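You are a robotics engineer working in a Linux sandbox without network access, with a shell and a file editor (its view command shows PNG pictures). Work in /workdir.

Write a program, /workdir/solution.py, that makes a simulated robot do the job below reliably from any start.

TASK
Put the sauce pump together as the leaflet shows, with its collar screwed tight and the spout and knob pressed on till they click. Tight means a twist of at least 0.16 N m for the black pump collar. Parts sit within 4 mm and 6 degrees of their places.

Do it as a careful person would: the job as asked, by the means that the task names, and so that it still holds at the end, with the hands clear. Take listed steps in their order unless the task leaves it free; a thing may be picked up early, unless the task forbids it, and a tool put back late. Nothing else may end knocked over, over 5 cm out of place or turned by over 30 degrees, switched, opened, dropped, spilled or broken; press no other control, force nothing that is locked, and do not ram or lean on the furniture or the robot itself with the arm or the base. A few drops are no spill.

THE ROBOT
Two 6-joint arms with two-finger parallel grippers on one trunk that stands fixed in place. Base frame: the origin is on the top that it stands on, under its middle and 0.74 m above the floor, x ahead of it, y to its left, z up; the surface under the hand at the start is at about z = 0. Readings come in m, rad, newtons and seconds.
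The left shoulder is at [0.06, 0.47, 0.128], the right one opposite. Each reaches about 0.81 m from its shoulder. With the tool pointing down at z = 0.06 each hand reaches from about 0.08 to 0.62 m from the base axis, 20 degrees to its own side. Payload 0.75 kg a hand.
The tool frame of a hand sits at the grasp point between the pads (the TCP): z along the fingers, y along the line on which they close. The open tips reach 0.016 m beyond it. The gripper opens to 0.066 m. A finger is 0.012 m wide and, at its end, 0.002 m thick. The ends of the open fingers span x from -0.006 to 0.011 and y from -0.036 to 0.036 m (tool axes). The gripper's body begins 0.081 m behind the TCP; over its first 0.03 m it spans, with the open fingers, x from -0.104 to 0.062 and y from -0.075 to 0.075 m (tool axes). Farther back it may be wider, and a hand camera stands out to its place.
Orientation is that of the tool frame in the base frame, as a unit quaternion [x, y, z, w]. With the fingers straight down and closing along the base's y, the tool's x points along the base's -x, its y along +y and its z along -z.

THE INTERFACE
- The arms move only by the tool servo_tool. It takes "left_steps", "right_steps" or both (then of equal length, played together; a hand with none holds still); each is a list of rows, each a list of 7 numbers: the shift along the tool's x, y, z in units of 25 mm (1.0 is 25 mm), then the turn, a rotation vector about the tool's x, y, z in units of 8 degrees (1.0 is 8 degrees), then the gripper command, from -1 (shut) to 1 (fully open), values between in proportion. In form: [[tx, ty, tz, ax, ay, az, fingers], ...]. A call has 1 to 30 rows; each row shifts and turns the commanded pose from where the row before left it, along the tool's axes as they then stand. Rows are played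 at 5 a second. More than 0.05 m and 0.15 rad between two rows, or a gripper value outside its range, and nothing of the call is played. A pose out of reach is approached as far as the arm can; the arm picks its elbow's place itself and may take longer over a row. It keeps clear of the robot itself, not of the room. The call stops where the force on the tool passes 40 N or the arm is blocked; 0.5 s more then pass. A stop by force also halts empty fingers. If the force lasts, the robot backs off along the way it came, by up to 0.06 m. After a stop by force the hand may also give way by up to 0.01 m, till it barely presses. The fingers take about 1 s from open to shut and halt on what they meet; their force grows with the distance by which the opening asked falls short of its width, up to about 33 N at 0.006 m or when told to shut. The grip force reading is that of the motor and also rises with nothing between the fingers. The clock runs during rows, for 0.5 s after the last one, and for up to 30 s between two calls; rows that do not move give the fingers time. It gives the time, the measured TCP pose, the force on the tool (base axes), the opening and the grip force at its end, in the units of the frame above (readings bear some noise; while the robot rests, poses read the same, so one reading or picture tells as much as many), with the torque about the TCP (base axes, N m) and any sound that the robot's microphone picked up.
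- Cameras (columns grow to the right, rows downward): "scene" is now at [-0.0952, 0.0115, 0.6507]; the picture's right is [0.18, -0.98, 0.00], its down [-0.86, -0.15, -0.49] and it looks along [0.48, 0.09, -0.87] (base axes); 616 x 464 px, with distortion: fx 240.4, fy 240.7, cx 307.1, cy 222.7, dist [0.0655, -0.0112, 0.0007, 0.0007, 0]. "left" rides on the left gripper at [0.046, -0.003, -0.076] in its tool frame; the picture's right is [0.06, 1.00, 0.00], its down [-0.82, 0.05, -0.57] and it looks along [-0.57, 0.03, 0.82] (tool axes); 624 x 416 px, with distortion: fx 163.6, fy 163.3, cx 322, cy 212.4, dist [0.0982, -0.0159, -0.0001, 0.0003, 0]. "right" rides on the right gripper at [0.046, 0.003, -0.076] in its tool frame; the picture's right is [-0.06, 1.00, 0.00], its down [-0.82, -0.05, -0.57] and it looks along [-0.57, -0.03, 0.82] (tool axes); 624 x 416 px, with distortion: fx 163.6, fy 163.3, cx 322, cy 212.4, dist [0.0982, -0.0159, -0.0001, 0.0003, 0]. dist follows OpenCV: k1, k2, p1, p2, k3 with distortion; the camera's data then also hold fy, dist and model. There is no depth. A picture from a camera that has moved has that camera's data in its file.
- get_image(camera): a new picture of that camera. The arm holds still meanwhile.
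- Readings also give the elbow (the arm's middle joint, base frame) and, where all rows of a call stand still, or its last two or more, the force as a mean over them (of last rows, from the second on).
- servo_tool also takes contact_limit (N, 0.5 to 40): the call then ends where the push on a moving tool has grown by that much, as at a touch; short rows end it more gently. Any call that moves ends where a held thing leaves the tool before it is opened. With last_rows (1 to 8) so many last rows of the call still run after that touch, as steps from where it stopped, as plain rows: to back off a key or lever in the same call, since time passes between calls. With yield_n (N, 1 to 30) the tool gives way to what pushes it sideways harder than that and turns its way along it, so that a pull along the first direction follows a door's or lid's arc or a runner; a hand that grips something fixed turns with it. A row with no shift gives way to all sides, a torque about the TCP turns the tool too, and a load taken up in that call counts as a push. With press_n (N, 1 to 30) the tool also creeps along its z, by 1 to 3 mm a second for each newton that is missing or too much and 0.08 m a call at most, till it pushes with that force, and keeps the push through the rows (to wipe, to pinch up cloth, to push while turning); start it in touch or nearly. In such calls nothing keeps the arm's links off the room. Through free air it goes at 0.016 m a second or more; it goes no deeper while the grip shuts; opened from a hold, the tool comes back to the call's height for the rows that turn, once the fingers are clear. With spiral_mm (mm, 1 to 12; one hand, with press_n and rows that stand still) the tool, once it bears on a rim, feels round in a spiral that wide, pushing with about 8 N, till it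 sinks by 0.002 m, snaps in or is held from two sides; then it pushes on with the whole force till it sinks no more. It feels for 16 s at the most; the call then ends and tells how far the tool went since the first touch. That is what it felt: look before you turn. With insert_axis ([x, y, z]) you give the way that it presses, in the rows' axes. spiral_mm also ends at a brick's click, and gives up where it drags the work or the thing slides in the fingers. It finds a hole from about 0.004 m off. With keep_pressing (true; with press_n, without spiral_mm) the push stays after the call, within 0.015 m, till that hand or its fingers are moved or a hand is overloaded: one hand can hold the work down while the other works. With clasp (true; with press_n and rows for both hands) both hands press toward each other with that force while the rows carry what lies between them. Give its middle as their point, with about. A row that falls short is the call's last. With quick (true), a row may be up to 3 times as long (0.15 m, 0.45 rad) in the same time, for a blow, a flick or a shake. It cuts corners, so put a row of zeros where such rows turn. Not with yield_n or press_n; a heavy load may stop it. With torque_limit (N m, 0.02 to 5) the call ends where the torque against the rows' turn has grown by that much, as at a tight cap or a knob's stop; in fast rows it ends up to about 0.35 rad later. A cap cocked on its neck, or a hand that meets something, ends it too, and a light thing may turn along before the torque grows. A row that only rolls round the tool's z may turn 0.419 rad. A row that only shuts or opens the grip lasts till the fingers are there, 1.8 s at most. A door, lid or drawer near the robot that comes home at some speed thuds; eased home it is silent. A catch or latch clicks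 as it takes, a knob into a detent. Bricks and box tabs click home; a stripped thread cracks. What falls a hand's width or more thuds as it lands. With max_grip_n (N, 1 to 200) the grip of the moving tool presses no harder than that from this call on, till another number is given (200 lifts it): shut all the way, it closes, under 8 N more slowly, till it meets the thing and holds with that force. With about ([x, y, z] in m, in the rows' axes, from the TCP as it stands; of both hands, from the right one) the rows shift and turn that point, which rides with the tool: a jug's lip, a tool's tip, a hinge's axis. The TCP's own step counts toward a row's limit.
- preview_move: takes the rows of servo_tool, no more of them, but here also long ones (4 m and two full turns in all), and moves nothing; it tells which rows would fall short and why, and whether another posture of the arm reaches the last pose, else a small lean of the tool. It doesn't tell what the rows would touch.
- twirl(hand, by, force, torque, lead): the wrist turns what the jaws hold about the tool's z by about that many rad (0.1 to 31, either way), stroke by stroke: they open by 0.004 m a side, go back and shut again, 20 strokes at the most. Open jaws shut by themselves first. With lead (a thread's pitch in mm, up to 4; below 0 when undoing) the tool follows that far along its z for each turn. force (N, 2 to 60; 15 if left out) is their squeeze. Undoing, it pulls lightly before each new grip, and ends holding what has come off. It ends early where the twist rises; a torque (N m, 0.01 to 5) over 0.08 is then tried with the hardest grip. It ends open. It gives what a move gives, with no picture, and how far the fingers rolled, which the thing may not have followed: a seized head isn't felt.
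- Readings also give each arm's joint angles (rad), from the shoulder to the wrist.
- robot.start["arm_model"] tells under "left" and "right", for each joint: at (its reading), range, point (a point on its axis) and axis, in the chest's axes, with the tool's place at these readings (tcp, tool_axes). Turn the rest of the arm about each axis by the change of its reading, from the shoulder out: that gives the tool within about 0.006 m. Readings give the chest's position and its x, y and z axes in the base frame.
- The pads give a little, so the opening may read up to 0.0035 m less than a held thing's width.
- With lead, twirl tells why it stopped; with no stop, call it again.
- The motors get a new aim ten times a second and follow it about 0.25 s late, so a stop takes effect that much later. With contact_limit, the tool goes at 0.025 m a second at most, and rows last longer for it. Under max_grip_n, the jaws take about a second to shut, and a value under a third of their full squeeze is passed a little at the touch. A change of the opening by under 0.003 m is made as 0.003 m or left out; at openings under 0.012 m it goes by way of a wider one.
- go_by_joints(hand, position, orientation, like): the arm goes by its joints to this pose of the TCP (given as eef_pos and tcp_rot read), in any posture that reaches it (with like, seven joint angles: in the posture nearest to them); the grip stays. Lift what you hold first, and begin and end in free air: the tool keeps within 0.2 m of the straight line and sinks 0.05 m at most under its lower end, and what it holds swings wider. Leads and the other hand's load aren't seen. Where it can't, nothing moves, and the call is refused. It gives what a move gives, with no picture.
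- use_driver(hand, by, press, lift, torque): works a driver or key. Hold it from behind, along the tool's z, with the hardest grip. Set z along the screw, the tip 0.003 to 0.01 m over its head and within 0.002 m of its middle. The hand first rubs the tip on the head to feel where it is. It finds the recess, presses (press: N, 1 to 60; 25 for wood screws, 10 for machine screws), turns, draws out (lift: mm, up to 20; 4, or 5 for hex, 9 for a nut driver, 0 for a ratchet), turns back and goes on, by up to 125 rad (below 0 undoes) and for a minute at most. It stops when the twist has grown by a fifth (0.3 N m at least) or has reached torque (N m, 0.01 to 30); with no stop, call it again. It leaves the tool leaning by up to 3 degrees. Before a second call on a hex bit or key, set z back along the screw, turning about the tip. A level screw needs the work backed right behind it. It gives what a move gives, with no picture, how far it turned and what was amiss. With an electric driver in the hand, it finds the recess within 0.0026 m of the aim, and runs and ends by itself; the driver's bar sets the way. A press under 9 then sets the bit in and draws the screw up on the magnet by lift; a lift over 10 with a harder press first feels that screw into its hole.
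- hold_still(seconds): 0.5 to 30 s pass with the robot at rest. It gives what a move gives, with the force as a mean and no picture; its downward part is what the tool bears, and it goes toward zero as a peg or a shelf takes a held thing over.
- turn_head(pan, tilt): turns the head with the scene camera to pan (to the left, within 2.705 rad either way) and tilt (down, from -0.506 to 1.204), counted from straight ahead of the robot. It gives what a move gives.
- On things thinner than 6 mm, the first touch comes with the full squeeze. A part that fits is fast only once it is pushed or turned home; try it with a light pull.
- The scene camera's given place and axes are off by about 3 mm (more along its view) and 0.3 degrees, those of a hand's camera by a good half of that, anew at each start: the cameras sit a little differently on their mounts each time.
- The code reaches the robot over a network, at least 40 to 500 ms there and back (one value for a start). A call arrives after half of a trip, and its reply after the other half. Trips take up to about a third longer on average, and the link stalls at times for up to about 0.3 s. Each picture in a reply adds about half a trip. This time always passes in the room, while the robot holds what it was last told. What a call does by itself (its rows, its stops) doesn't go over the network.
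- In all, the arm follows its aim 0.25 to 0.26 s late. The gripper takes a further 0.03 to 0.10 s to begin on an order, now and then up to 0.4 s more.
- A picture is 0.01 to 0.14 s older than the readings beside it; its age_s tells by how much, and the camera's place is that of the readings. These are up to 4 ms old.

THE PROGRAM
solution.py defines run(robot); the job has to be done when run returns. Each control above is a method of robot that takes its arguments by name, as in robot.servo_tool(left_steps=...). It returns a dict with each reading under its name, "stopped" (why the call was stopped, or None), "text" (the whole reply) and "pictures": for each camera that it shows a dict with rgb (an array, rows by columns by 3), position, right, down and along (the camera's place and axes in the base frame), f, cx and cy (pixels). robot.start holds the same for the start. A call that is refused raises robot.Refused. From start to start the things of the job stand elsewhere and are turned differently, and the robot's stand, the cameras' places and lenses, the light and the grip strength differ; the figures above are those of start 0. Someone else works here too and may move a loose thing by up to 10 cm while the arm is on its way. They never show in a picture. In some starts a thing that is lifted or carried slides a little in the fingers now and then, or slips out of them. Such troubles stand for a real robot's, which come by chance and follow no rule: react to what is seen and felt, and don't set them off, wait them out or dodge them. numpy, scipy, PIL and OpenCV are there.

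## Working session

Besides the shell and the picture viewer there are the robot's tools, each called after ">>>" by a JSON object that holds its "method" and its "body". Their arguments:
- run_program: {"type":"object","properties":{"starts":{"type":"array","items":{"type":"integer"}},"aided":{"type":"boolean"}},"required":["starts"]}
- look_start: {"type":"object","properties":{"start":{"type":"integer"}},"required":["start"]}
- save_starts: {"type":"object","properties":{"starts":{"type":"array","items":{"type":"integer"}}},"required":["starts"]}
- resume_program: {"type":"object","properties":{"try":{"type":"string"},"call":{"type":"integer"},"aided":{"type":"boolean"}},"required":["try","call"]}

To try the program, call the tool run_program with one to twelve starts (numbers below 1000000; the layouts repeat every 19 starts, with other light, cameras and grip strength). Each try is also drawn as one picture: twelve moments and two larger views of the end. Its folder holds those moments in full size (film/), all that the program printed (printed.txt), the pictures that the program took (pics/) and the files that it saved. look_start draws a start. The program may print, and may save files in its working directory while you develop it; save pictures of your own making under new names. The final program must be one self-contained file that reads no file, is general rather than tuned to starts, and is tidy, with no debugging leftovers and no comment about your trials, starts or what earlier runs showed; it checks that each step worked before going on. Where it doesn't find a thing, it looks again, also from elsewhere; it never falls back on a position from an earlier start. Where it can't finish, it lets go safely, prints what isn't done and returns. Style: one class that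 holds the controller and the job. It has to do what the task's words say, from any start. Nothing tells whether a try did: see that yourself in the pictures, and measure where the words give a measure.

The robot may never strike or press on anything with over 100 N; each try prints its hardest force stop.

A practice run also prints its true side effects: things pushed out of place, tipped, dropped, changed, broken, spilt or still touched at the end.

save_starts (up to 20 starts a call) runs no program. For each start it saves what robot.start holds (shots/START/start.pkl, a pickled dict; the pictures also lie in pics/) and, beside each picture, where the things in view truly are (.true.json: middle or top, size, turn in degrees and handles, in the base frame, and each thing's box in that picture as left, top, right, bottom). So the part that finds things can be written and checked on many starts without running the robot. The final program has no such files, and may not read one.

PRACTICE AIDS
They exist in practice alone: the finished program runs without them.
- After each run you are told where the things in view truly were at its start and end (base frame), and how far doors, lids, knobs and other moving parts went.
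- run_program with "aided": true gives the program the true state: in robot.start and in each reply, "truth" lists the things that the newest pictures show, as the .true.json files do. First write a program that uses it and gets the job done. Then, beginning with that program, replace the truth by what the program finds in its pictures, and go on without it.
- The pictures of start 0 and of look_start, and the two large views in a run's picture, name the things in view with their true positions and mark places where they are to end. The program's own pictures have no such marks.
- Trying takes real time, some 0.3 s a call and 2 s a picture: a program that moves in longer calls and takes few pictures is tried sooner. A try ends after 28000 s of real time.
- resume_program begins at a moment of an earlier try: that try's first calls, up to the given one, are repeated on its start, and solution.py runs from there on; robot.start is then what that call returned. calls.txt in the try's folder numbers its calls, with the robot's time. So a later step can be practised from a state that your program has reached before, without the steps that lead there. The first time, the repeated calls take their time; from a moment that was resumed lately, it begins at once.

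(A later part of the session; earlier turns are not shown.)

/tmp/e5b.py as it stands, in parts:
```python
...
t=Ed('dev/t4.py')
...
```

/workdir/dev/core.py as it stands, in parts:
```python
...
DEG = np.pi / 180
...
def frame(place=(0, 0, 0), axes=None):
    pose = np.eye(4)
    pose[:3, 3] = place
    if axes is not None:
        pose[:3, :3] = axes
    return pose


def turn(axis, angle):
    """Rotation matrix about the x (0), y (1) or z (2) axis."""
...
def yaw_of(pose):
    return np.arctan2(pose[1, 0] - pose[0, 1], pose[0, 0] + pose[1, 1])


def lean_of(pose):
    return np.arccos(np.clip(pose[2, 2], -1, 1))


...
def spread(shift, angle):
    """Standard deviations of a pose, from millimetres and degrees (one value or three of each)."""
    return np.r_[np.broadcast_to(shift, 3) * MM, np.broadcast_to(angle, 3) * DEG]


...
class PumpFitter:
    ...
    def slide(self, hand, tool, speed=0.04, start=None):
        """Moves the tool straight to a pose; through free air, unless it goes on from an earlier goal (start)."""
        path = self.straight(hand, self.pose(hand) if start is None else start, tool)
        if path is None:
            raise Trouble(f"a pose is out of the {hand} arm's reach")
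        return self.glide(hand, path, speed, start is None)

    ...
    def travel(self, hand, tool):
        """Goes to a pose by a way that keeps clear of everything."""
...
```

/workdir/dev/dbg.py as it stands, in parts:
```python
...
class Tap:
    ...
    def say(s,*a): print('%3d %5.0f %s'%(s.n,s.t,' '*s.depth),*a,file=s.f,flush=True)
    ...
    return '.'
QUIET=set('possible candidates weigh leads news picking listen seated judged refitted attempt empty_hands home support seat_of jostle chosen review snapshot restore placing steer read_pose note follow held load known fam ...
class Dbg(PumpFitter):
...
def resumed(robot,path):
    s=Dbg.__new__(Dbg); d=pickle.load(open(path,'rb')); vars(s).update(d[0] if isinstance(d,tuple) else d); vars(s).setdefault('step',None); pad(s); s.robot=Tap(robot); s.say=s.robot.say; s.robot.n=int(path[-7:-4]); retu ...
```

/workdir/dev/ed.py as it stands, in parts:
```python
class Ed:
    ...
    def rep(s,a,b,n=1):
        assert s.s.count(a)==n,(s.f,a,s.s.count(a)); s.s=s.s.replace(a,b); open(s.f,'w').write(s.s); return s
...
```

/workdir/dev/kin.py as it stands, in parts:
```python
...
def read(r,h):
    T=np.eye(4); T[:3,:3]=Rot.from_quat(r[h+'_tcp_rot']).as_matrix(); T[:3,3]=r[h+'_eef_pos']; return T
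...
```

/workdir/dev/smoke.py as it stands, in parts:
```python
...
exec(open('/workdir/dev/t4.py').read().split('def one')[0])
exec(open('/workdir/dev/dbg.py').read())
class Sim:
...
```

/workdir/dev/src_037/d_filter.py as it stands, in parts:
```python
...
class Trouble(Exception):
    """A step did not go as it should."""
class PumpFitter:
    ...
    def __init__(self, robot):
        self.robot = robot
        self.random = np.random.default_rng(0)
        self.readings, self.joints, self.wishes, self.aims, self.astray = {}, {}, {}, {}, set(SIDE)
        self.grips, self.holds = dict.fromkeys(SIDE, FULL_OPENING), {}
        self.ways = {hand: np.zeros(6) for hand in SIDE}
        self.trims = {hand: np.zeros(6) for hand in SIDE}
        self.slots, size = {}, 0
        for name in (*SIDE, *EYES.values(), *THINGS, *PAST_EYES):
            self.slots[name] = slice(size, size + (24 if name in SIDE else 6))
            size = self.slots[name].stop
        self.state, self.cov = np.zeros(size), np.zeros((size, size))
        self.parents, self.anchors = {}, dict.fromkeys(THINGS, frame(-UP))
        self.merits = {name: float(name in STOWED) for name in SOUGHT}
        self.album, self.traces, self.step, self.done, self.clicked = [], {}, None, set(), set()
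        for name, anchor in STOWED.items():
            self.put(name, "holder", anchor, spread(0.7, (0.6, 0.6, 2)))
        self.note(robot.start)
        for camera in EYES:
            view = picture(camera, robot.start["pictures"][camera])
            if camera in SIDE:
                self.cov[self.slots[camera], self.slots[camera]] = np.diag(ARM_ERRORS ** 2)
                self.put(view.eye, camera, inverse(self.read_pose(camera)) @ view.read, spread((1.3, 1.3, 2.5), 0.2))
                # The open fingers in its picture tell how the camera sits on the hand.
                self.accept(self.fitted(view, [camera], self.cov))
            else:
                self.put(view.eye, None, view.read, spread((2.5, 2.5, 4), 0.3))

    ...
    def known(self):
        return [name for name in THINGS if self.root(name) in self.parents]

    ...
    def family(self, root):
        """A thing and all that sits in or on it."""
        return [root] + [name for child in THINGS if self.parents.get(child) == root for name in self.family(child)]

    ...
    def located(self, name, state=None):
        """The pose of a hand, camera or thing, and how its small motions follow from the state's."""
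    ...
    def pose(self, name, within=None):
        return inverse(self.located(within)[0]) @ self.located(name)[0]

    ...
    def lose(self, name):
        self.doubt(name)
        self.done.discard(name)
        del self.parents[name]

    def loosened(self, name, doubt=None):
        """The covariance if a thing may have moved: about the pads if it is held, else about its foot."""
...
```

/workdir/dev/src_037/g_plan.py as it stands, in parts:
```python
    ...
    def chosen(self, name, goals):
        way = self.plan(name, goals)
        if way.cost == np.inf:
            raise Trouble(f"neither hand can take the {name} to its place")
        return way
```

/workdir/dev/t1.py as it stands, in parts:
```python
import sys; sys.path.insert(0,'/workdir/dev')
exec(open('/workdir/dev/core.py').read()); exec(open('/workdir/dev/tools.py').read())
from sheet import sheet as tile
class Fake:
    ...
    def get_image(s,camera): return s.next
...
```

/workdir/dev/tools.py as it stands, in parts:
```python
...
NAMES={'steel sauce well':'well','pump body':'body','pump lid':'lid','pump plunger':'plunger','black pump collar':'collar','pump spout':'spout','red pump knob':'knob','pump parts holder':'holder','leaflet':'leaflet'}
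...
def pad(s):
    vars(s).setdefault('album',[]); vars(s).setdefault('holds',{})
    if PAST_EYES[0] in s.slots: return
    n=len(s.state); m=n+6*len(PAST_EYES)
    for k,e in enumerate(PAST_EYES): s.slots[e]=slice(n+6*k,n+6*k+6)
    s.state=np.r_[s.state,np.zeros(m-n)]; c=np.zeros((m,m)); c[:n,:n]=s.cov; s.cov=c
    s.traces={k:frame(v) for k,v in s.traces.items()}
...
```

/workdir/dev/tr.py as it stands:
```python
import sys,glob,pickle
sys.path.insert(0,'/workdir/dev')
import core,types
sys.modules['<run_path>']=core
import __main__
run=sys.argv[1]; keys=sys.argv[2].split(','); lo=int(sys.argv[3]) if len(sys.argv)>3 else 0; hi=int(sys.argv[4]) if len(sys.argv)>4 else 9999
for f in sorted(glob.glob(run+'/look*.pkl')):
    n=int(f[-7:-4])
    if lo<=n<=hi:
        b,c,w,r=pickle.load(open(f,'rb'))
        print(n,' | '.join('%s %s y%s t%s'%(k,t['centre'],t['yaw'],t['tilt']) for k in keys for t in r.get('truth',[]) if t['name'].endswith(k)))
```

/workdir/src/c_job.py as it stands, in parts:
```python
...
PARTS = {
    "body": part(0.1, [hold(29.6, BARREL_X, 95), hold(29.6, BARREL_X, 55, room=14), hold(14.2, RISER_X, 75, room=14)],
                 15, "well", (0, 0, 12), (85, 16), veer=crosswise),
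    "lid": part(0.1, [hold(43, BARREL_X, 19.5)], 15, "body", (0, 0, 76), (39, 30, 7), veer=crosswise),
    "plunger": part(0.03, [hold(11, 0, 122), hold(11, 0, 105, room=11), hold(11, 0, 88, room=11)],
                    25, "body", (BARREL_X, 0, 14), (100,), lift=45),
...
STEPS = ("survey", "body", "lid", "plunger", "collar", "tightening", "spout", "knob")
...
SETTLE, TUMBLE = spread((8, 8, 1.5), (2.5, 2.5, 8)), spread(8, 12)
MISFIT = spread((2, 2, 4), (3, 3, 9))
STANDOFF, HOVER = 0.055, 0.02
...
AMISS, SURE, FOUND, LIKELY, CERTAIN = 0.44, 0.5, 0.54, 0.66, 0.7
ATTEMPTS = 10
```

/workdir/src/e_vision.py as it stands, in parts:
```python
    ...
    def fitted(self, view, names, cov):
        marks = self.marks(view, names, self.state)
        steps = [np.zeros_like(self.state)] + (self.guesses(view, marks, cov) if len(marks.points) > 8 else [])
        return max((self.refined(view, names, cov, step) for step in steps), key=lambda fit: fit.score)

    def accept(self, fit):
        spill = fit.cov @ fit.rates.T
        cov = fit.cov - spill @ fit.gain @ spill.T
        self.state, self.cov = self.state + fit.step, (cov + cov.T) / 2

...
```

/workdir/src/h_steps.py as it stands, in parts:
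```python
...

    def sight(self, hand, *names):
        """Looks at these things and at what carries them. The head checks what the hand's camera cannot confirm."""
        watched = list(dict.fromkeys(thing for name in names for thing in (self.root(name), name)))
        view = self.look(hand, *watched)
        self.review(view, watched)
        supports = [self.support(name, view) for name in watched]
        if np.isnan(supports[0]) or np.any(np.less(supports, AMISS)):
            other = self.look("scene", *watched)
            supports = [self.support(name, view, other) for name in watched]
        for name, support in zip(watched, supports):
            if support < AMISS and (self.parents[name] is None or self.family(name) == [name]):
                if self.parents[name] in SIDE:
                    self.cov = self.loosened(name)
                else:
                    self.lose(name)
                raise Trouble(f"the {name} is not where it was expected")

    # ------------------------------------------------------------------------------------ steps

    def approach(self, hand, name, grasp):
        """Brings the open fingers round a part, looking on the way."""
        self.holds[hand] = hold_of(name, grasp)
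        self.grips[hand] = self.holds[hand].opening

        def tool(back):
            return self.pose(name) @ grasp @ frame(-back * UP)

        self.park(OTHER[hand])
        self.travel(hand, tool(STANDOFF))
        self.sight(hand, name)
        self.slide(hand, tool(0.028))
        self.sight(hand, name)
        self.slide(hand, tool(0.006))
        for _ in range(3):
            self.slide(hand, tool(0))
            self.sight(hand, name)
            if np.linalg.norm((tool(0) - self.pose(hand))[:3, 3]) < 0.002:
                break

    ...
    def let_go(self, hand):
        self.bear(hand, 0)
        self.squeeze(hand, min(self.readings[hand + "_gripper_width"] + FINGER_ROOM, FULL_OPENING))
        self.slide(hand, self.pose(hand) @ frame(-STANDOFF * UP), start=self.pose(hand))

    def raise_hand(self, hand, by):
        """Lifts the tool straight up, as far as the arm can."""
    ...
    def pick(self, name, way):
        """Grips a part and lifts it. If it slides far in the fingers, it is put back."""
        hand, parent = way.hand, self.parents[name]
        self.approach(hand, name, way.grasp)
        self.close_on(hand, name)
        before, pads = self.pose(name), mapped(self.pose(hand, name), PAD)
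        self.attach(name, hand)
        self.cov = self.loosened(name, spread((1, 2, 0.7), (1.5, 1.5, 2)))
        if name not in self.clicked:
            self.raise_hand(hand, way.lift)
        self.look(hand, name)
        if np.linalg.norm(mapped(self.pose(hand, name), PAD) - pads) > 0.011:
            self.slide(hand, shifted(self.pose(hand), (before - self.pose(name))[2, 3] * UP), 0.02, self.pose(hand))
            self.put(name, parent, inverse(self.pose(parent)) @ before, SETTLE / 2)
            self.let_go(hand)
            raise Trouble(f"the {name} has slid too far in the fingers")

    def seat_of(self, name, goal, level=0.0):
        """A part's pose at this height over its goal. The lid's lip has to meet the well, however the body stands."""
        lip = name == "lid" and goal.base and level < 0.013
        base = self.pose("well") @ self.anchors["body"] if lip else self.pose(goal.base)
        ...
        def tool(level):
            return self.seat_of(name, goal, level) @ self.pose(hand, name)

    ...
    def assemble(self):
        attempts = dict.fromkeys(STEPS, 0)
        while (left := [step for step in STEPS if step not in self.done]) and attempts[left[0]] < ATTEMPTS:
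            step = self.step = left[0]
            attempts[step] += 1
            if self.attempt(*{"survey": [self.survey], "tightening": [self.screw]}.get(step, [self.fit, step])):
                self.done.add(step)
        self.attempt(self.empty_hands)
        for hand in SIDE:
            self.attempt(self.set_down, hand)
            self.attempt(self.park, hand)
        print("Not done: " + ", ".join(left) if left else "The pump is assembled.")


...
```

```bash
cd /workdir; python3 - <<'EOF'
import re,glob,numpy as np,collections
R=collections.defaultdict(list)
for f in sorted(glob.glob('runs/03*/log.txt')):
    L=open(f).read().split('\n'); hunted=set()
    for i,l in enumerate(L):
        m=re.search(r' hunt (\w+)$',l)
        if m: hunted.add(m[1])
        m=re.search(r' pick (\w+) ',l)
        if m:
            for k in L[i:i+25]:
                v=re.search(r'look (left|right) .*\b%s:([-0-9.]+).*err.*%s\((\S+) (\S+) (\S+)'%(m[1],m[1]),k)
                if v:
                    e=np.linalg.norm([float(x) for x in v.groups()[2:]]); R[m[1],m[1] in hunted,bool(e<12)].append(float(v[2])); break
for k,v in sorted(R.items()): print(k,len(v),sorted(v)[:12])
EOF
sleep 500; cat dev/h4_new2.out | cut -c1-150
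```

```text
('body', False, True) 31 [0.77, 0.79, 0.8, 0.8, 0.81, 0.81, 0.81, 0.82, 0.82, 0.82, 0.82, 0.83]
('body', True, False) 6 [0.5, 0.53, 0.58, 0.66, 0.77, 0.78]
('body', True, True) 5 [0.77, 0.83, 0.84, 0.85, 0.88]
('collar', False, True) 25 [0.76, 0.79, 0.83, 0.84, 0.86, 0.86, 0.87, 0.87, 0.87, 0.87, 0.87, 0.87]
('collar', True, True) 5 [0.86, 0.87, 0.88, 0.89, 0.9]
('knob', False, False) 3 [-0.21, -0.2, 0.04]
('knob', False, True) 18 [0.81, 0.82, 0.82, 0.83, 0.83, 0.83, 0.84, 0.84, 0.84, 0.84, 0.84, 0.85]
('knob', True, True) 8 [0.81, 0.82, 0.84, 0.84, 0.85, 0.85, 0.85, 0.88]
('lid', False, False) 2 [0.15, 0.44]
('lid', False, True) 29 [0.75, 0.77, 0.8, 0.8, 0.8, 0.81, 0.81, 0.82, 0.82, 0.83, 0.83, 0.83]
('lid', True, True) 5 [0.83, 0.83, 0.84, 0.87, 0.88]
('plunger', False, False) 10 [0.55, 0.56, 0.56, 0.56, 0.58, 0.58, 0.58, 0.59, 0.61, 0.62]
('plunger', False, True) 27 [0.81, 0.82, 0.82, 0.82, 0.84, 0.85, 0.85, 0.85, 0.85, 0.86, 0.86, 0.86]
('plunger', True, False) 1 [0.48]
('plunger', True, True) 11 [0.72, 0.73, 0.77, 0.79, 0.8, 0.82, 0.84, 0.85, 0.86, 0.86, 0.89]
('spout', False, True) 24 [0.75, 0.78, 0.79, 0.8, 0.8, 0.8, 0.8, 0.81, 0.82, 0.82, 0.83, 0.83]
('spout', True, False) 4 [0.59, 0.6, 0.61, 0.63]
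('spout', True, True) 6 [0.76, 0.77, 0.77, 0.79, 0.83, 0.84]
body_031_start65_40          t 44 z116 3/3 GOOD *0.74 r0.41/3(1mm 43) 0.62 r0.32/3(48mm 112) 0.62 r0.36/3(53mm 112) 52s
body_034_start9_54           t 96 z 62 6/6 GOOD *0.77 r0.58/6(11mm 103) *0.74 r0.48/6(6mm 94) *0.74 r0.47/6(5mm 96) 140s
collar_024_start10_111       t  0 z 10 4/4 GOOD *0.74 r0.56/4(2mm 1) 0.69 r0.11/3(193mm 9) 0.65 r0.23/3(193mm 175) 81s
knob_023_start3_123          t 61 z 16 4/4 GOOD *0.70 r0.39/3(3mm 63) 0.69 r0.32/3(2mm 45) 0.65 r0.30/3(7mm 13) 71s
lid_023_start1_121           t  0 z 12 3/4 GOOD *0.78 r0.58/3(2mm 4) *0.63 r0.42/3(6mm 5) 0.53 r0.20/2(261mm 70) 41s
lid_023_start2_116           t  0 z 12 4/4 GOOD *0.70 r0.60/4(4mm 6) 0.52 r0.46/4(8mm 17) 0.28 r0.46/4(2mm 20) 65s
lid_023_start3_123           t  0 z 12 3/4 GOOD *0.78 r0.68/3(3mm 2) 0.66 r0.49/3(44mm 8) 0.59 r0.50/3(58mm 5) 44s
lid_024_start10_111          t  0 z 12 3/4 GOOD *0.77 r0.68/3(2mm 0) *0.63 r0.57/3(8mm 7) 0.56 r0.47/3(62mm 4) 41s
lid_024_start13_129          t 15 z 30 3/4 GOOD *0.85 r0.75/3(3mm 15) 0.61 r0.48/3(18mm 4) 0.51 r0.43/3(59mm 13) 45s
lid_024_start5_121           t  0 z 12 3/4 GOOD *0.74 r0.70/3(3mm 1) *0.60 r0.56/3(3mm 3) 0.60 r0.45/3(27mm 25) 37s
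lid_028_start2_221           t 15 z124 3/3 bad  0.60 r0.14/3(23mm 9) 0.58 r0.10/3(22mm 12) 0.56 r0.26/1(115mm 45) 31s
lid_031_start74_85           t  0 z 12 3/3 GOOD *0.77 r0.61/3(4mm 0) 0.30 r-0.00/2(301mm 6) 0.29 r-0.01/2(304mm 0) 43s
lid_032_start79_100          t  0 z 12 3/3 GOOD *0.77 r0.74/3(3mm 0) 0.57 r0.23/2(266mm 48) 0.55 r0.25/1(267mm 51) 43s
lid_033_start6_96            t 18 z 26 3/3 GOOD *0.83 r0.62/3(5mm 17) 0.65 r0.42/3(65mm 17) 0.62 r0.42/3(66mm 18) 44s
lid_034_start12_95           t  0 z 12 4/6 GOOD *0.78 r0.64/4(10mm 3) 0.63 r0.09/3(240mm 3) 0.62 r0.02/3(231mm 8) 69s
lid_037_start2_101           t  0 z 12 3/3 GOOD *0.71 r0.62/3(1mm 1) 0.58 r0.07/3(211mm 5) 0.52 r0.35/2(201mm 98) 47s
plunger_032_start75_135      t  0 z 78 3/3 GOOD *0.83 r0.40/3(2mm 0) 0.64 r0.05/1(138mm 86) 0.56 r0.45/1(195mm 88) 32s
plunger_034_start12_172      t  0 z 72 3/3 GOOD *0.83 r0.45/3(5mm 0) 0.55 r0.34/3(14mm 2) 0.47 r0.16/3(8mm 17) 46s
plunger_034_start6_136       t  0 z 72 3/3 GOOD *0.83 r0.53/3(3mm 1) 0.65 r0.34/3(73mm 90) 0.61 r0.27/3(55mm 75) 42s
plunger_037_start1_165       t 88 z 11 3/3 GOOD *0.81 r0.68/3(2mm 89) *0.74 r0.56/3(8mm 88) 0.70 r0.63/3(18mm 87) 45s
plunger_037_start2_176       t111 z 30 6/6 GOOD *0.73 r0.39/6(5mm 112) 0.71 r0.31/6(9mm 69) 0.62 r0.34/5(23mm 115) 108s
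plunger_037_start2_202       t111 z 30 3/3 bad  0.61 r0.42/3(18mm 110) 0.54 r0.02/3(37mm 88) 0.52 r-0.02/3(64mm 91) 40s
plunger_037_start5_151       t 88 z 11 3/5 GOOD *0.87 r0.83/3(2mm 90) *0.83 r0.71/3(5mm 90) 0.74 r0.74/3(15mm 95) 44s
plunger_037_start6_143       t 88 z 11 4/6 bad  0.70 r0.14/3(25mm 92) 0.62 r0.08/3(46mm 87) 0.61 r0.22/3(128mm 90) 50s
plunger_037_start7_166       t 88 z 11 3/3 GOOD *0.80 r0.72/3(3mm 90) *0.76 r0.59/3(10mm 87) 0.75 r0.69/3(7mm 100) 44s
spout_033_start4_573         t  0 z129 3/3 GOOD *0.85 r0.57/3(2mm 3) 0.74 r0.40/3(7mm 14) 0.68 r0.20/3(15mm 10) 63s
spout_034_start12_460        t 90 z  7 4/4 GOOD *0.80 r0.44/3(6mm 87) 0.74 r0.45/3(6mm 115) *0.73 r0.51/3(7mm 89) 75s
spout_037_start17_363        t 54 z 38 3/3 GOOD *0.78 r0.61/3(8mm 51) 0.74 r0.53/3(9mm 42) *0.72 r0.48/3(12mm 55) 66s
spout_037_start17_386        t 50 z 37 3/4 GOOD *0.81 r0.75/3(5mm 50) *0.76 r0.61/3(4mm 58) *0.74 r0.42/3(8mm 51) 76s
spout_037_start1_442         t 90 z  7 3/3 GOOD *0.84 r0.75/3(3mm 90) 0.77 r0.73/3(3mm 106) 0.73 r0.68/3(3mm 53) 76s
spout_037_start1_499         t 90 z  7 3/3 GOOD *0.86 r0.84/3(3mm 90) 0.77 r0.81/3(3mm 77) 0.71 r0.42/3(5mm 3) 78s
spout_037_start2_482         t 90 z  7 3/3 GOOD *0.87 r0.86/3(4mm 88) *0.78 r0.87/3(7mm 97) 0.74 r0.86/3(7mm 106) 66s
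spout_037_start3_379         t 90 z 41 3/6 GOOD *0.75 r0.69/3(3mm 101) 0.56 r-0.17/3(19mm 3) 0.55 r0.38/3(6mm 65) 51s
spout_037_start3_408         t 90 z 41 4/6 GOOD *0.80 r0.85/4(3mm 100) *0.64 r0.77/4(8mm 98) 0.62 r0.11/4(112mm 8) 81s
spout_037_start3_435         t 90 z 41 4/4 GOOD *0.72 r0.63/4(2mm 101) 0.68 r0.65/4(4mm 72) 0.60 r0.04/4(61mm 8) 86s
spout_037_start4_407         t 90 z  7 3/3 GOOD *0.90 r0.92/3(4mm 91) 0.85 r0.90/3(4mm 104) *0.79 r0.84/3(7mm 99) 77s
spout_037_start5_439         t  1 z 15 3/3 GOOD *0.83 r0.61/3(3mm 2) 0.77 r0.50/3(3mm 178) 0.72 r0.54/3(6mm 173) 80s
```

```bash
cd /workdir; for f in runs/03*/log.txt; do n=$(grep -c " pick plunger" $f); [ $n -gt 3 ] && echo $f $n; done; grep -n "GOOD\|bad" dev/h4_new2.out | tail -1 | cut -c1-150
```

```text
runs/034_start14/log.txt 10
runs/037_start2/log.txt 4
37:spout_037_start5_439         t  1 z 15 3/3 GOOD *0.83 r0.61/3(3mm 2) 0.77 r0.50/3(3mm 178) 0.72 r0.54/3(6mm 173) 80s
```

```bash
cd /workdir; grep -n -E "SPOIL|!!|hunt| fit |pick|squeeze" runs/034_start14/log.txt | cut -c1-170 | sed -n 1,45p; cat runs/034_start14/printed.txt | head -20
```

```text
44: 21    68   fit body
76: 22    68    pick body {cost=0.06897 hand=left grasp=h-90 t15 z95.0}
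87: 30    90     squeeze left 0 -> 29.7 32.9
148: 76   162      squeeze left 0.0507 -> 50.6 0.0
156: 78   164   = fit True 13.4s
157: 78   164   fit lid
165: 79   164    pick lid {cost=0.1407 hand=left grasp=h90 t15 z19.5}
176: 88   185     squeeze left 0 -> 43.5 33.5
233:124   240      squeeze left 0.0645 -> 64.4 0.0
239:126   242   = fit True 8.9s
241:127   242   SPOIL plunger drop
248:127   242   pick plunger {cost=0.008271 hand=right grasp=h-75 t23 z122.0}
264:136   267    squeeze right 0 -> 0.0 25.4
265:136   267   !! pick Trouble('the fingers missed the plunger')
269:138   272     squeeze right 0.021 -> 20.9 0.0
273:140   277   fit plunger
281:141   277    pick plunger {cost=0.006619 hand=right grasp=h-60 t23 z122.0}
301:153   297     squeeze right 0 -> 0.0 26.0
302:153   297    !! pick Trouble('the fingers missed the plunger')
303:153   297   !! fit Trouble('the fingers missed the plunger')
307:155   302     squeeze right 0.021 -> 20.9 0.0
311:157   307   fit plunger
319:158   307    pick plunger {cost=0.007124 hand=right grasp=h-60 t23 z122.0}
333:166   321     squeeze right 0 -> 0.0 25.7
334:166   321    !! pick Trouble('the fingers missed the plunger')
335:166   321   !! fit Trouble('the fingers missed the plunger')
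339:168   326     squeeze right 0.021 -> 20.9 0.1
343:170   331   fit plunger
351:171   331    pick plunger {cost=0.007363 hand=right grasp=h-60 t23 z122.0}
365:179   345     squeeze right 0 -> 0.0 26.3
366:179   345    !! pick Trouble('the fingers missed the plunger')
367:179   345   !! fit Trouble('the fingers missed the plunger')
371:181   350     squeeze right 0.021 -> 20.9 0.1
375:183   355   fit plunger
383:184   355    pick plunger {cost=0.007702 hand=right grasp=h-60 t23 z122.0}
397:192   369     squeeze right 0 -> 0.0 26.2
398:192   369    !! pick Trouble('the fingers missed the plunger')
399:192   369   !! fit Trouble('the fingers missed the plunger')
403:194   374     squeeze right 0.021 -> 20.9 0.1
407:196   379   fit plunger
415:197   379    pick plunger {cost=0.007644 hand=right grasp=h-60 t23 z122.0}
429:205   393     squeeze right 0 -> 0.0 26.1
430:205   393    !! pick Trouble('the fingers missed the plunger')
431:205   393   !! fit Trouble('the fingers missed the plunger')
435:207   398     squeeze right 0.021 -> 20.9 0.1
{'plunger': 'drop', 'collar': 'drop', 'spout': 'drop'}
Setback: the fingers missed the plunger
Setback: the fingers missed the plunger
Setback: the fingers missed the plunger
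Setback: the fingers missed the plunger
Setback: the fingers missed the plunger
Setback: the fingers missed the plunger
Setback: the fingers missed the plunger
Setback: the fingers missed the plunger
Setback: the fingers missed the plunger
Setback: the fingers missed the plunger
Not done: plunger, collar, tightening, spout, knob
```

```bash
cd /workdir; tail -3 dev/h4_new2.out | cut -c1-150; python3 - <<'EOF'
exec(open('dev/ed.py').read())
h=Ed('src/h_steps.py')
h.rep('''    def sight(self, hand, *names):
''','''    def sight(self, hand, *names, least=AMISS):
''')
h.rep("np.any(np.less(supports, AMISS))","np.any(np.less(supports, least))")
h.rep('''            if support < AMISS and (self.parents[name] is None or self.family(name) == [name]):''','''            if (support < (least if name == names[-1] else AMISS)
                    and (self.parents[name] is None or self.family(name) == [name])):''')
h.rep('''                raise Trouble(f"the {name} is not where it was expected")
''','''                raise Trouble(f"the {name} is not where it was expected")
        return view

    def check_lid(self, view):
        """Has the lid fitted anew if a close picture shows that it has been tipped."""
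        kept, freed = (self.fitted(view, self.known(), cov) for cov in (self.cov, self.loosened("lid", TIPPING)))
        if freed.score > kept.score + 8 and lean_of(self.located("lid", self.state + freed.step)[0]) > 5 * DEG:
            self.accept(freed)
            self.done.discard("lid")
''')
h.rep('''    def approach(self, hand, name, grasp):
        """Brings the open fingers round a part, looking on the way."""
''','''    def approach(self, hand, name, grasp, least=AMISS):
        """Brings the open fingers round a part, looking on the way. The first look must bear it out this well."""
''')
h.rep('''        self.travel(hand, tool(STANDOFF))
        self.sight(hand, name)
''','''        self.travel(hand, tool(STANDOFF))
        self.sight(hand, name, least=least)
''')
h.rep('''        self.approach(hand, name, way.grasp)
''','''        self.approach(hand, name, way.grasp, max(AMISS, LIKELY - 0.03 * (self.attempts[self.step] - 1)))
''')
h.rep('''        if name not in self.clicked:
            self.raise_hand(hand, way.lift)
''','''        if name not in self.clicked:
            if parent == PARTS[name].base:
                # What sits askew on the pump is set straight before it is drawn off.
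                place = np.r_[(self.pose(parent) @ PARTS[name].seat)[:2, 3], before[2, 3] + 0.008]
                straight = frame(place, turn(2, yaw_of(before)))
                self.slide(hand, straight @ self.pose(hand, name), 0.02, self.pose(hand))
            self.raise_hand(hand, way.lift)
''')
h.rep('''        self.let_go(hand)
        self.sight(hand, name)

    def empty_hands''','''        self.let_go(hand)
        view = self.sight(hand, name)
        if name == "plunger" and goal.base:
            self.check_lid(view)

    def empty_hands''')
h.rep('''        attempts = dict.fromkeys(STEPS, 0)
        while (left := [step for step in STEPS if step not in self.done]) and attempts[left[0]] < ATTEMPTS:
            step = self.step = left[0]
            attempts[step] += 1
''','''        while (left := [step for step in STEPS if step not in self.done]) and self.attempts[left[0]] < ATTEMPTS:
            step = self.step = left[0]
            self.attempts[step] += 1
''')
Ed('src/d_filter.py').rep('''        self.album, self.traces, self.step, self.done, self.clicked = [], {}, None, set(), set()
''','''        self.album, self.traces = [], {}
        self.step, self.attempts, self.done, self.clicked = None, dict.fromkeys(STEPS, 0), set(), set()
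''')
Ed('src/c_job.py').rep("MISFIT = spread((2, 2, 4), (3, 3, 9))","MISFIT, TIPPING = spread((2, 2, 4), (3, 3, 9)), spread(3, (8, 8, 2))")
Ed('src/g_plan.py').rep('''        if way.cost == np.inf:
            raise''','''        if way.cost == np.inf:
            if self.parents[name] is None:
                self.lose(name)
            raise''')
Ed('dev/tools.py').rep("vars(s).setdefault('holds',{})","vars(s).setdefault('holds',{}); vars(s).setdefault('attempts',dict.fromkeys(STEPS,1))")
Ed('dev/dbg.py').rep("QUIET=set('possible","QUIET=set('rummage possible")
EOF
ls runs/037_start4/state16*; cat > dev/x6.py <<'EOF'

def run(robot):
    s=resumed(robot,'/workdir/runs/037_start4/state162.pkl'); s.holds.setdefault('right',PARTS['plunger'].holds[0])
    print(s.parents,s.done)
    try:
        s.let_go('right'); s.check_lid(s.sight('right','plunger')); s.done.add('plunger'); print(s.done); s.assemble()
    except Exception as e: s.say(traceback.format_exc()); print('CRASH',repr(e))
    s.say('END',[(NAMES[t['name']],t['centre'],t['yaw'],t['tilt']) for t in s.robot.last.get('truth',[])])
EOF
dev/build.sh dev/tools.py dev/dbg.py dev/x6.py; sed -n 160,166p runs/037_start4/calls.txt | cut -c1-150
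```

```text
real	19m29.191s
user	36m7.472s
sys	1m6.747s
runs/037_start4/state162.pkl
runs/037_start4/state167.pkl
160 344.1 s servo_tool
161 345.8 s servo_tool
162 346.1 s get_image
163 348.9 s servo_tool
164 352.4 s servo_tool
165 355.1 s servo_tool
166 355.4 s get_image
```

>>> {"method": "resume_program", "body": {"try": "037_start4", "call": 162, "aided": true}}

```text
start 4: the program ran to its end; ended at 985 s after 129 calls; force stops 0; side effects: none; picture: runs/038_start4/film.png
truly, at the start (base frame, m): steel sauce well middle [0.158, -0.041, 0.048], turned 77.0 degrees; pump body middle [0.293, 0.139, 0.057], turned 66.0 degrees; pump lid middle [0.142, 0.186, 0.012], turned 110.0 degrees; pump plunger middle [0.361, -0.214, 0.078], turned -106.0 degrees; black pump collar middle [0.139, -0.315, 0.01], turned -157.0 degrees; pump spout middle [0.338, -0.298, 0.05], turned -106.0 degrees; red pump knob middle [0.292, -0.115, 0.014], turned -113.0 degrees; pump parts holder middle [0.353, -0.243, 0.026], turned -106.0 degrees; leaflet middle [0.534, 0.006, 0.133], turned -89.0 degrees
truly, at the end (base frame, m): steel sauce well middle [0.154, 0.018, 0.048], turned 75.0 degrees; pump body middle [0.151, 0.019, 0.072], turned -105.0 degrees; pump lid middle [0.15, 0.019, 0.099], turned -105.0 degrees; pump plunger middle [0.158, 0.049, 0.101], turned -86.0 degrees; black pump collar middle [0.139, -0.315, 0.01], turned -157.0 degrees; pump spout middle [0.338, -0.298, 0.05], turned -106.0 degrees; red pump knob middle [0.292, -0.115, 0.014], turned -113.0 degrees; pump parts holder middle [0.353, -0.243, 0.026], turned -106.0 degrees
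{'plunger': 'body', 'spout': 'holder', 'left eye': 'left', 'right eye': 'right', 'scene eye': None, 'well': None, 'holder': None, 'knob': None, 'collar': None, 'lid': 'body', 'body': 'well', 'leaflet': None} {'lid', 'body', 'survey'}
{'body', 'survey', 'plunger'}
Setback: the lid has slipped out of the fingers
Setback: the plunger has left its place
Setback: the lid has slipped out of the fingers
Setback: the left arm was held up on its way
Setback: the lid has slipped out of the fingers
Setback: the lid has slipped out of the fingers
Setback: the left arm was held up on its way
Setback: the lid has slipped out of the fingers
Setback: the left arm was held up on its way
Not done: lid, plunger, collar, tightening, spout, knob
```

```bash
cd /workdir; cp dev/solution_22tries.py solution.py; head -75 runs/038_start4/log.txt | cut -c1-190; python3 dev/tr.py runs/038_start4 lid,body,well 160 215
```

```text
162     0  let_go right
163   348   bear 0 [169.5 -10.5 162.3 y82 l157.0] F [-2.4 -1.4  5.8] T [-0.22 -0.05 -0.05] w 10.8 [('plunger', [0.162, -0.01, 0.102], 1)]
164   352   squeeze right 0.0318 -> 31.7 0.0
165   354   push  right z 213.4 err [ 6.  -1.   0.5] 0.7 F [ 0.6  1.1 -4.5] w 31.7 T 0.03
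166   354  look right leaflet:0.89 body:0.85 lid:0.68 plunger:0.82 knob:0.84 | err plunger(4.7 0.3 -3.2 0.0 0.5)
166   354     on body plunger [-31.3 0.2 14.3 y30 l0.5]
166   354  check_lid {}
166   354  assemble
166   354   fit lid
167   354    look scene well:0.92 holder:0.90 leaflet:0.90 body:0.88 lid:0.84 plunger:0.88 collar:0.90 spout:0.87 | err 
167   354    sits lid {base=body cost=0} 0.004
167   354    = sits False 0.0s
167   354    goals lid
167   354     plan lid .
167   354     = plan {cost=0.07774 hand=left grasp=h90 t15 x-31 z19.5} 0.6s
167   354    = goals . 0.6s
167   354    plan lid .
167   354    = plan {cost=0.07774 hand=left grasp=h90 t15 x-31 z19.5} 0.5s
167   354    pick lid {cost=0.07774 hand=left grasp=h90 t15 x-31 z19.5}
167   354     approach left lid [-31.0 -0.7 29.7 y90 l165.0] 0.63
167   354      park right
167   354       travel right [260.0 -500.0 330.0 y0 l180.0]
168   364        glide right z 331.6 err [-1.9 -3.7  1. ] 0.5 F [ 4.8 -1.   3.5] w 31.7 T -0.03
168   364      travel left [162.4 -8.6 169.9 y-20 l174.5]
169   371       glide left z 170.4 err [-2.1  0.3  0.4] 0.4 F [ 0.3 -2.   4.2] w 64.4 T 0.03
170   371      look left well:0.79 holder:0.81 leaflet:0.89 body:0.84 lid:0.87 plunger:0.84 collar:0.91 knob:0.90 | err lid(1.5 0.3 -0.1 -0.3 1.7)
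170   371         on body lid [-0.7 -4.4 72.6 y1 l13.9]
171   375      glide left z 141.8 err [ 0.7  0.2 -0.6] 0.2 F [-0.4 -1.3  4.3] w 64.4 T 0.01
172   375      look left well:0.81 holder:0.86 leaflet:0.91 body:0.85 lid:0.87 plunger:0.83 collar:0.91 knob:0.89 | err lid(1.6 0.1 -0.4 -0.4 1.2)
172   375         on body lid [-0.6 -4.0 72.1 y1 l13.5]
173   379      glide left z 120.6 err [ 1.1 -0.2  0.5] 0.4 F [ 0.5 -0.7  3.5] w 64.4 T 0.00
174   381      glide left z 112.6 err [ 0.9  0.  -1.5] 0.1 F [  2.7 -13.2  -0.1] w 64.4 T -0.01
175   381      look left well:0.80 holder:0.86 leaflet:0.89 body:0.81 lid:0.88 plunger:0.74 collar:0.89 knob:0.87 | err lid(1.5 0.2 -0.3 -0.5 1.2)
175   381         on body lid [-0.7 -4.0 72.3 y0 l13.5]
176   386     squeeze left 0 -> 43.5 32.5
177   390     push  left z 114.5 err [-0.1  0.7 -7.3] 0.7 F [  2.5 -16.9  -4.3] w 43.5 T 0.03
177   390     raise_hand left 0.059
178   392      >> servo_tool stopped in row 9 (left hand): the held thing left the tool; the commanded pose is now the measured one stopped in row 9 (left hand): the held thing left the tool
178   392      lose lid
178   392       doubt lid
178   392     !! raise_hand Trouble('the lid has slipped out of the fingers')
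178   392    !! pick Trouble('the lid has slipped out of the fingers')
178   392   !! fit Trouble('the lid has slipped out of the fingers')
178   392   back_off
178   392    let_go left
179   395     bear 0 [168.5 2.3 167.0 y10 l165.8] F [-0.5  7.5  0.4] T [-0.21  0.11 -0.11] w 10.6 [('lid', [0.153, -0.024, 0.1], 12), ('plunger', [0.16, 0.006, 0.107], 4)]
180   397     squeeze left 0.0316 -> 31.7 0.0
181   400     push  left z 217.2 err [-0.6 -3.  -2.9] 0.6 F [ 0.   5.6 -5.1] w 31.7 T -0.00
181   400    raise_hand left 0.06
182   402     push  left z 275.2 err [-1.4 -2.1 -2.1] 0.6 F [-1.  14.  -8.1] w 31.7 T 0.01
182   402   fit lid
183   402    look scene well:0.47 holder:0.89 leaflet:0.91 body:0.32 plunger:0.60 collar:0.89 spout:0.87 | err 
183   402    lose plunger
183   402     doubt plunger
183   402   !! fit Trouble('the plunger has left its place')
183   402   back_off
183   402   fit lid
184   402    look scene well:0.47 holder:0.89 leaflet:0.91 body:0.34 collar:0.89 spout:0.88 | err 
184   402    doubt well
184   402    find {} well
184   402    hunt lid
184   402     park left
184   402      travel left [260.0 500.0 330.0 y0 l180.0]
184   402       regain_aim left
186   412       glide left z 329.9 err [-0.2 -0.1 -0.2] 0.2 F [5.4 0.4 4.8] w 31.7 T 0.03
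186   412     park right
187   412     look scene well:0.50 holder:0.89 leaflet:0.90 body:0.32 collar:0.90 spout:0.88 knob:0.90 | err 
187   412     ranked . lid .
187   412     = ranked {pose=[71.6 -22.0 109.2 y-180 l72.4] shown=. merit=0.6969} {pose=[66.8 -23.5 122.2 y175 l72.0] shown=. merit=0.674} {merit=0.6589 pose=[158.6 -22.0 78.3 y-102 l5.1] sh
187   412     vantage . .
187   412     = vantage . 0.3s
187   412     park left
187   412     travel right [65.8 -120.4 186.8 y0 l180.0]
188   429      glide right z 185.9 err [-1.4  0.3 -0.8] 0.5 F [-0.1 -0.1  2.8] w 65.7 T 0.01
189   429     look right well:0.51 holder:0.87 leaflet:0.82 body:0.52 spout:0.85 knob:0.87 | err 
166 lid [0.154, -0.04, 0.097] y-103.0 t12 | body [0.155, -0.04, 0.072] y-103.0 t1 | well [0.158, -0.041, 0.048] y77.0 t0
167 lid [0.154, -0.04, 0.097] y-103.0 t12 | body [0.155, -0.04, 0.072] y-103.0 t1 | well [0.158, -0.041, 0.048] y77.0 t0
170 lid [0.154, -0.04, 0.097] y-103.0 t12 | body [0.155, -0.04, 0.072] y-103.0 t1 | well [0.158, -0.041, 0.048] y77.0 t0
172 lid [0.154, -0.04, 0.097] y-103.0 t12 | body [0.155, -0.04, 0.072] y-103.0 t1 | well [0.158, -0.041, 0.048] y77.0 t0
175 lid [0.154, -0.04, 0.097] y-103.0 t12 | body [0.155, -0.04, 0.072] y-103.0 t1 | well [0.158, -0.041, 0.048] y77.0 t0
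183 lid [0.153, -0.021, 0.098] y-103.0 t11 | body [0.155, -0.021, 0.073] y-103.0 t2 | well [0.158, -0.022, 0.048] y77.0 t0
184 lid [0.153, -0.021, 0.098] y-103.0 t11 | body [0.155, -0.021, 0.073] y-103.0 t2 | well [0.158, -0.022, 0.048] y77.0 t0
187 lid [0.153, -0.021, 0.098] y-103.0 t11 | body [0.155, -0.021, 0.073] y-103.0 t2 | well [0.158, -0.022, 0.048] y77.0 t0
189 lid [0.153, -0.021, 0.098] y-103.0 t11 | body [0.155, -0.021, 0.073] y-103.0 t2 | well [0.158, -0.022, 0.048] y77.0 t0
192 lid [0.153, -0.021, 0.098] y-103.0 t11 | body [0.155, -0.021, 0.073] y-103.0 t2 | well [0.158, -0.022, 0.048] y77.0 t0
194 lid [0.153, -0.021, 0.098] y-103.0 t11 | body [0.155, -0.021, 0.073] y-103.0 t2 | well [0.158, -0.022, 0.048] y77.0 t0
196 lid [0.153, -0.021, 0.098] y-103.0 t11 | body [0.155, -0.021, 0.073] y-103.0 t2 | well [0.158, -0.022, 0.048] y77.0 t0
199 lid [0.153, -0.021, 0.098] y-103.0 t11 | body [0.155, -0.021, 0.073] y-103.0 t2 | well [0.158, -0.022, 0.048] y77.0 t0
207 lid [0.155, -0.022, 0.098] y-104.0 t11 | body [0.156, -0.022, 0.073] y-104.0 t2 | well [0.159, -0.023, 0.048] y76.0 t0
210 lid [0.155, -0.022, 0.098] y-104.0 t11 | body [0.156, -0.022, 0.073] y-104.0 t2 | well [0.159, -0.023, 0.048] y76.0 t0
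212 lid [0.155, -0.022, 0.098] y-104.0 t11 | body [0.156, -0.022, 0.073] y-104.0 t2 | well [0.159, -0.023, 0.048] y76.0 t0
214 lid [0.155, -0.022, 0.098] y-104.0 t11 | body [0.156, -0.022, 0.073] y-104.0 t2 | well [0.159, -0.023, 0.048] y76.0 t0
```

View /workdir/runs/038_start4/film.png

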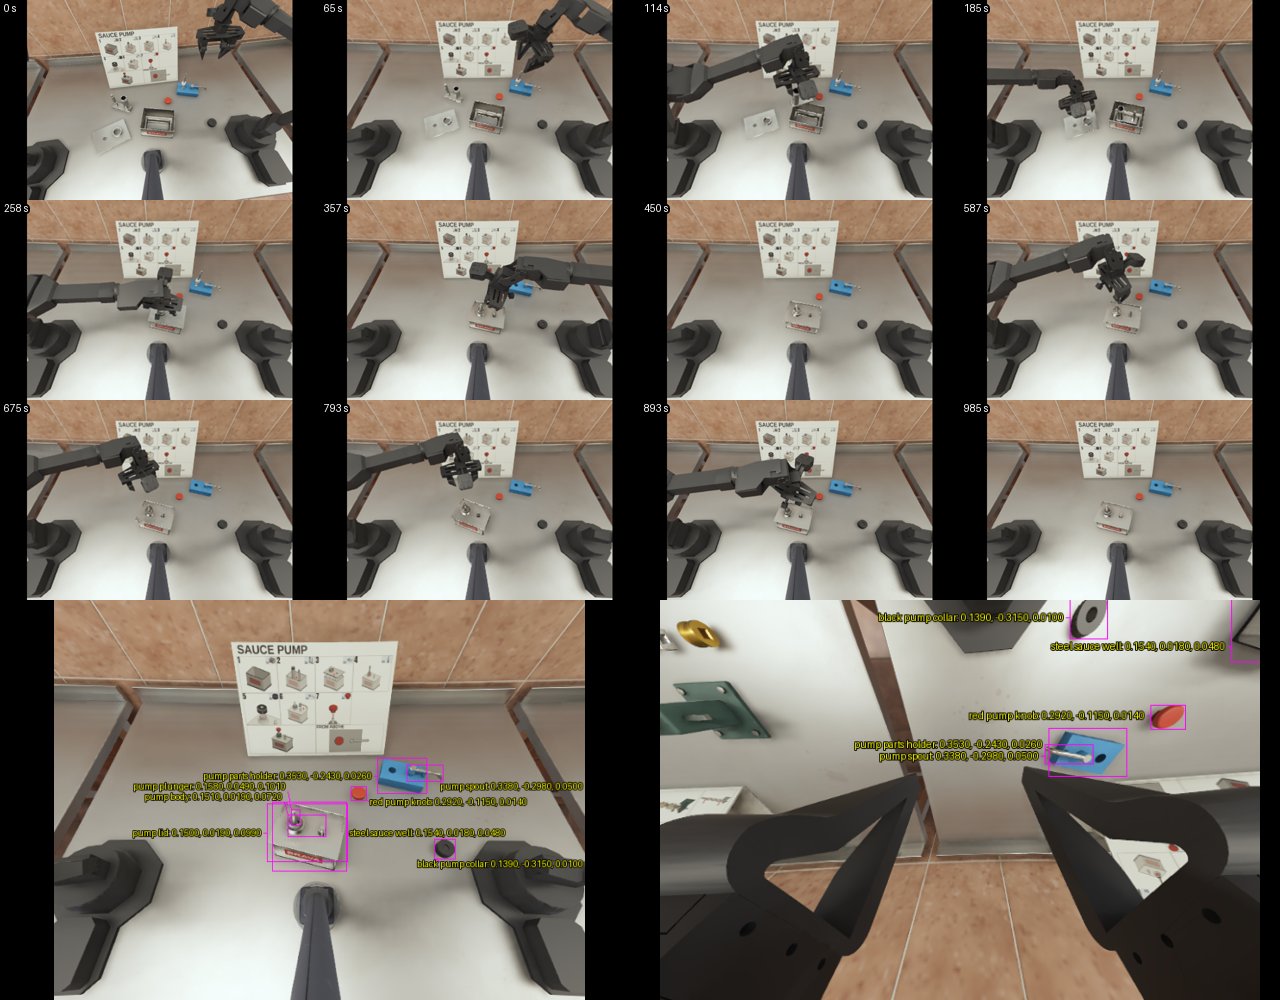

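```bash
cd /workdir; cat > solution.py <<'EOF'
def run(robot):
    r=robot.get_image(camera="right")
    print([(t['name'][-7:],t['centre'],t['tilt']) for t in r['truth'] if t['name'][-3:] in('lid','ody','ger','ell')])
    robot.get_image(camera="scene")
EOF
sed -n 290,301p runs/037_start4/log.txt | cut -c1-170
```

```text
128   292         on well body [0.3 -0.3 12.4 y-180 l0.5]
128   292         in hand plunger grip pt [ 2.5  0.  10. ] axis [-0.388  0.012 -0.921] world [167.8 -10.0 145.3 y-73 l0.8]
129   292      look scene well:0.92 holder:0.89 leaflet:0.91 body:0.88 lid:0.89 plunger:0.83 collar:0.90 spout:0.87 knob:0.91 | err plunger(0.9 0.9 1.0 0.0 -0.2)
129   292         in hand plunger grip pt [ 2.4  0.  10. ] axis [-0.389  0.012 -0.921] world [167.6 -10.1 145.0 y-73 l0.8]
130   296      glide right z 274.1 err [0.8 0.7 0.7] 0.2 F [ 1.9 10.   2.5] w 10.8 T 0.01
131   297      push  right z 268.9 err [ 0.2  0.1 -0.5] 0.1 F [ 2.7 10.7  3.7] w 10.8 T -0.01
132   299      push  right z 265.7 err [-0.5 -0.2  0.3] 0.1 F [3.  9.4 3.6] w 10.8 T 0.01
133   299      look right leaflet:0.87 body:0.83 lid:0.81 plunger:0.84 | err body(-0.2 0.3 0.3 -0.1 0.6) plunger(1.1 0.4 1.4 0.0 -0.4)
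133   299         on well body [0.1 -0.2 12.3 y-180 l0.6]
133   299         in hand plunger grip pt [ 2.5  0.  10. ] axis [-0.388  0.012 -0.921] world [165.8 -9.1 133.4 y-73 l0.6]
134   302      push  right z 265.3 err [-0.3 -0.2  0.1] 0.2 F [1.8 6.6 0.5] w 10.8 T 0.00
135   303      push  right z 261.5 err [-0.4  0.2  0.2] 0.2 F [3.2 9.2 2.2] w 10.8 T 0.01
```

>>> {"method": "resume_program", "body": {"try": "037_start4", "call": 137, "aided": true}}

```text
start 4: the program ran to its end; ended at 307 s after 2 calls; force stops 0; side effects: sp plunger is still touched; picture: runs/039_start4/film.png
truly, at the start (base frame, m): steel sauce well middle [0.158, -0.041, 0.048], turned 77.0 degrees; pump body middle [0.293, 0.139, 0.057], turned 66.0 degrees; pump lid middle [0.142, 0.186, 0.012], turned 110.0 degrees; pump plunger middle [0.361, -0.214, 0.078], turned -106.0 degrees; black pump collar middle [0.139, -0.315, 0.01], turned -157.0 degrees; pump spout middle [0.338, -0.298, 0.05], turned -106.0 degrees; red pump knob middle [0.292, -0.115, 0.014], turned -113.0 degrees; pump parts holder middle [0.353, -0.243, 0.026], turned -106.0 degrees; leaflet middle [0.534, 0.006, 0.133], turned -89.0 degrees
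truly, at the end (base frame, m): steel sauce well middle [0.158, -0.041, 0.048], turned 77.0 degrees; pump body middle [0.159, -0.041, 0.069], turned -103.0 degrees; pump lid middle [0.158, -0.042, 0.1], turned -103.0 degrees; pump plunger middle [0.165, -0.011, 0.194], turned -73.0 degrees; black pump collar middle [0.139, -0.315, 0.01], turned -157.0 degrees; pump spout middle [0.338, -0.298, 0.05], turned -106.0 degrees; red pump knob middle [0.292, -0.115, 0.014], turned -113.0 degrees; pump parts holder middle [0.353, -0.243, 0.026], turned -106.0 degrees; leaflet middle [0.534, 0.006, 0.133], turned -89.0 degrees
[('ce well', [0.158, -0.041, 0.048], 0), ('mp body', [0.159, -0.041, 0.069], 0), ('ump lid', [0.158, -0.042, 0.1], 0), ('plunger', [0.165, -0.011, 0.194], 1)]
```

>>> {"method": "resume_program", "body": {"try": "037_start4", "call": 144, "aided": true}}

```text
start 4: the program ran to its end; ended at 319 s after 2 calls; force stops 0; side effects: sp plunger is still touched; picture: runs/040_start4/film.png
truly, at the start (base frame, m): steel sauce well middle [0.158, -0.041, 0.048], turned 77.0 degrees; pump body middle [0.293, 0.139, 0.057], turned 66.0 degrees; pump lid middle [0.142, 0.186, 0.012], turned 110.0 degrees; pump plunger middle [0.361, -0.214, 0.078], turned -106.0 degrees; black pump collar middle [0.139, -0.315, 0.01], turned -157.0 degrees; pump spout middle [0.338, -0.298, 0.05], turned -106.0 degrees; red pump knob middle [0.292, -0.115, 0.014], turned -113.0 degrees; pump parts holder middle [0.353, -0.243, 0.026], turned -106.0 degrees; leaflet middle [0.534, 0.006, 0.133], turned -89.0 degrees
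truly, at the end (base frame, m): steel sauce well middle [0.158, -0.041, 0.048], turned 77.0 degrees; pump body middle [0.159, -0.041, 0.069], turned -103.0 degrees; pump lid middle [0.158, -0.042, 0.1], turned -103.0 degrees; pump plunger middle [0.164, -0.011, 0.164], turned -73.0 degrees; black pump collar middle [0.139, -0.315, 0.01], turned -157.0 degrees; pump spout middle [0.338, -0.298, 0.05], turned -106.0 degrees; red pump knob middle [0.292, -0.115, 0.014], turned -113.0 degrees; pump parts holder middle [0.353, -0.243, 0.026], turned -106.0 degrees; leaflet middle [0.534, 0.006, 0.133], turned -89.0 degrees
[('ce well', [0.158, -0.041, 0.048], 0), ('mp body', [0.159, -0.041, 0.069], 0), ('ump lid', [0.158, -0.042, 0.1], 0), ('plunger', [0.164, -0.011, 0.164], 0)]
```

>>> {"method": "resume_program", "body": {"try": "037_start4", "call": 151, "aided": true}}

```text
start 4: the program ran to its end; ended at 330 s after 2 calls; force stops 0; side effects: sp plunger is still touched; picture: runs/041_start4/film.png
truly, at the start (base frame, m): steel sauce well middle [0.158, -0.041, 0.048], turned 77.0 degrees; pump body middle [0.293, 0.139, 0.057], turned 66.0 degrees; pump lid middle [0.142, 0.186, 0.012], turned 110.0 degrees; pump plunger middle [0.361, -0.214, 0.078], turned -106.0 degrees; black pump collar middle [0.139, -0.315, 0.01], turned -157.0 degrees; pump spout middle [0.338, -0.298, 0.05], turned -106.0 degrees; red pump knob middle [0.292, -0.115, 0.014], turned -113.0 degrees; pump parts holder middle [0.353, -0.243, 0.026], turned -106.0 degrees; leaflet middle [0.534, 0.006, 0.133], turned -89.0 degrees
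truly, at the end (base frame, m): steel sauce well middle [0.158, -0.041, 0.048], turned 77.0 degrees; pump body middle [0.156, -0.041, 0.07], turned -104.0 degrees; pump lid middle [0.155, -0.04, 0.093], turned -103.0 degrees; pump plunger middle [0.162, -0.01, 0.136], turned -73.0 degrees; black pump collar middle [0.139, -0.315, 0.01], turned -157.0 degrees; pump spout middle [0.338, -0.298, 0.05], turned -106.0 degrees; red pump knob middle [0.292, -0.115, 0.014], turned -113.0 degrees; pump parts holder middle [0.353, -0.243, 0.026], turned -106.0 degrees; leaflet middle [0.534, 0.006, 0.133], turned -89.0 degrees
[('ce well', [0.158, -0.041, 0.048], 0), ('mp body', [0.159, -0.042, 0.069], 0), ('ump lid', [0.158, -0.041, 0.089], 5), ('plunger', [0.165, -0.01, 0.136], 1)]
```

```bash
cd /workdir; cp dev/solution_22tries.py solution.py
```

```text
(no output)
```

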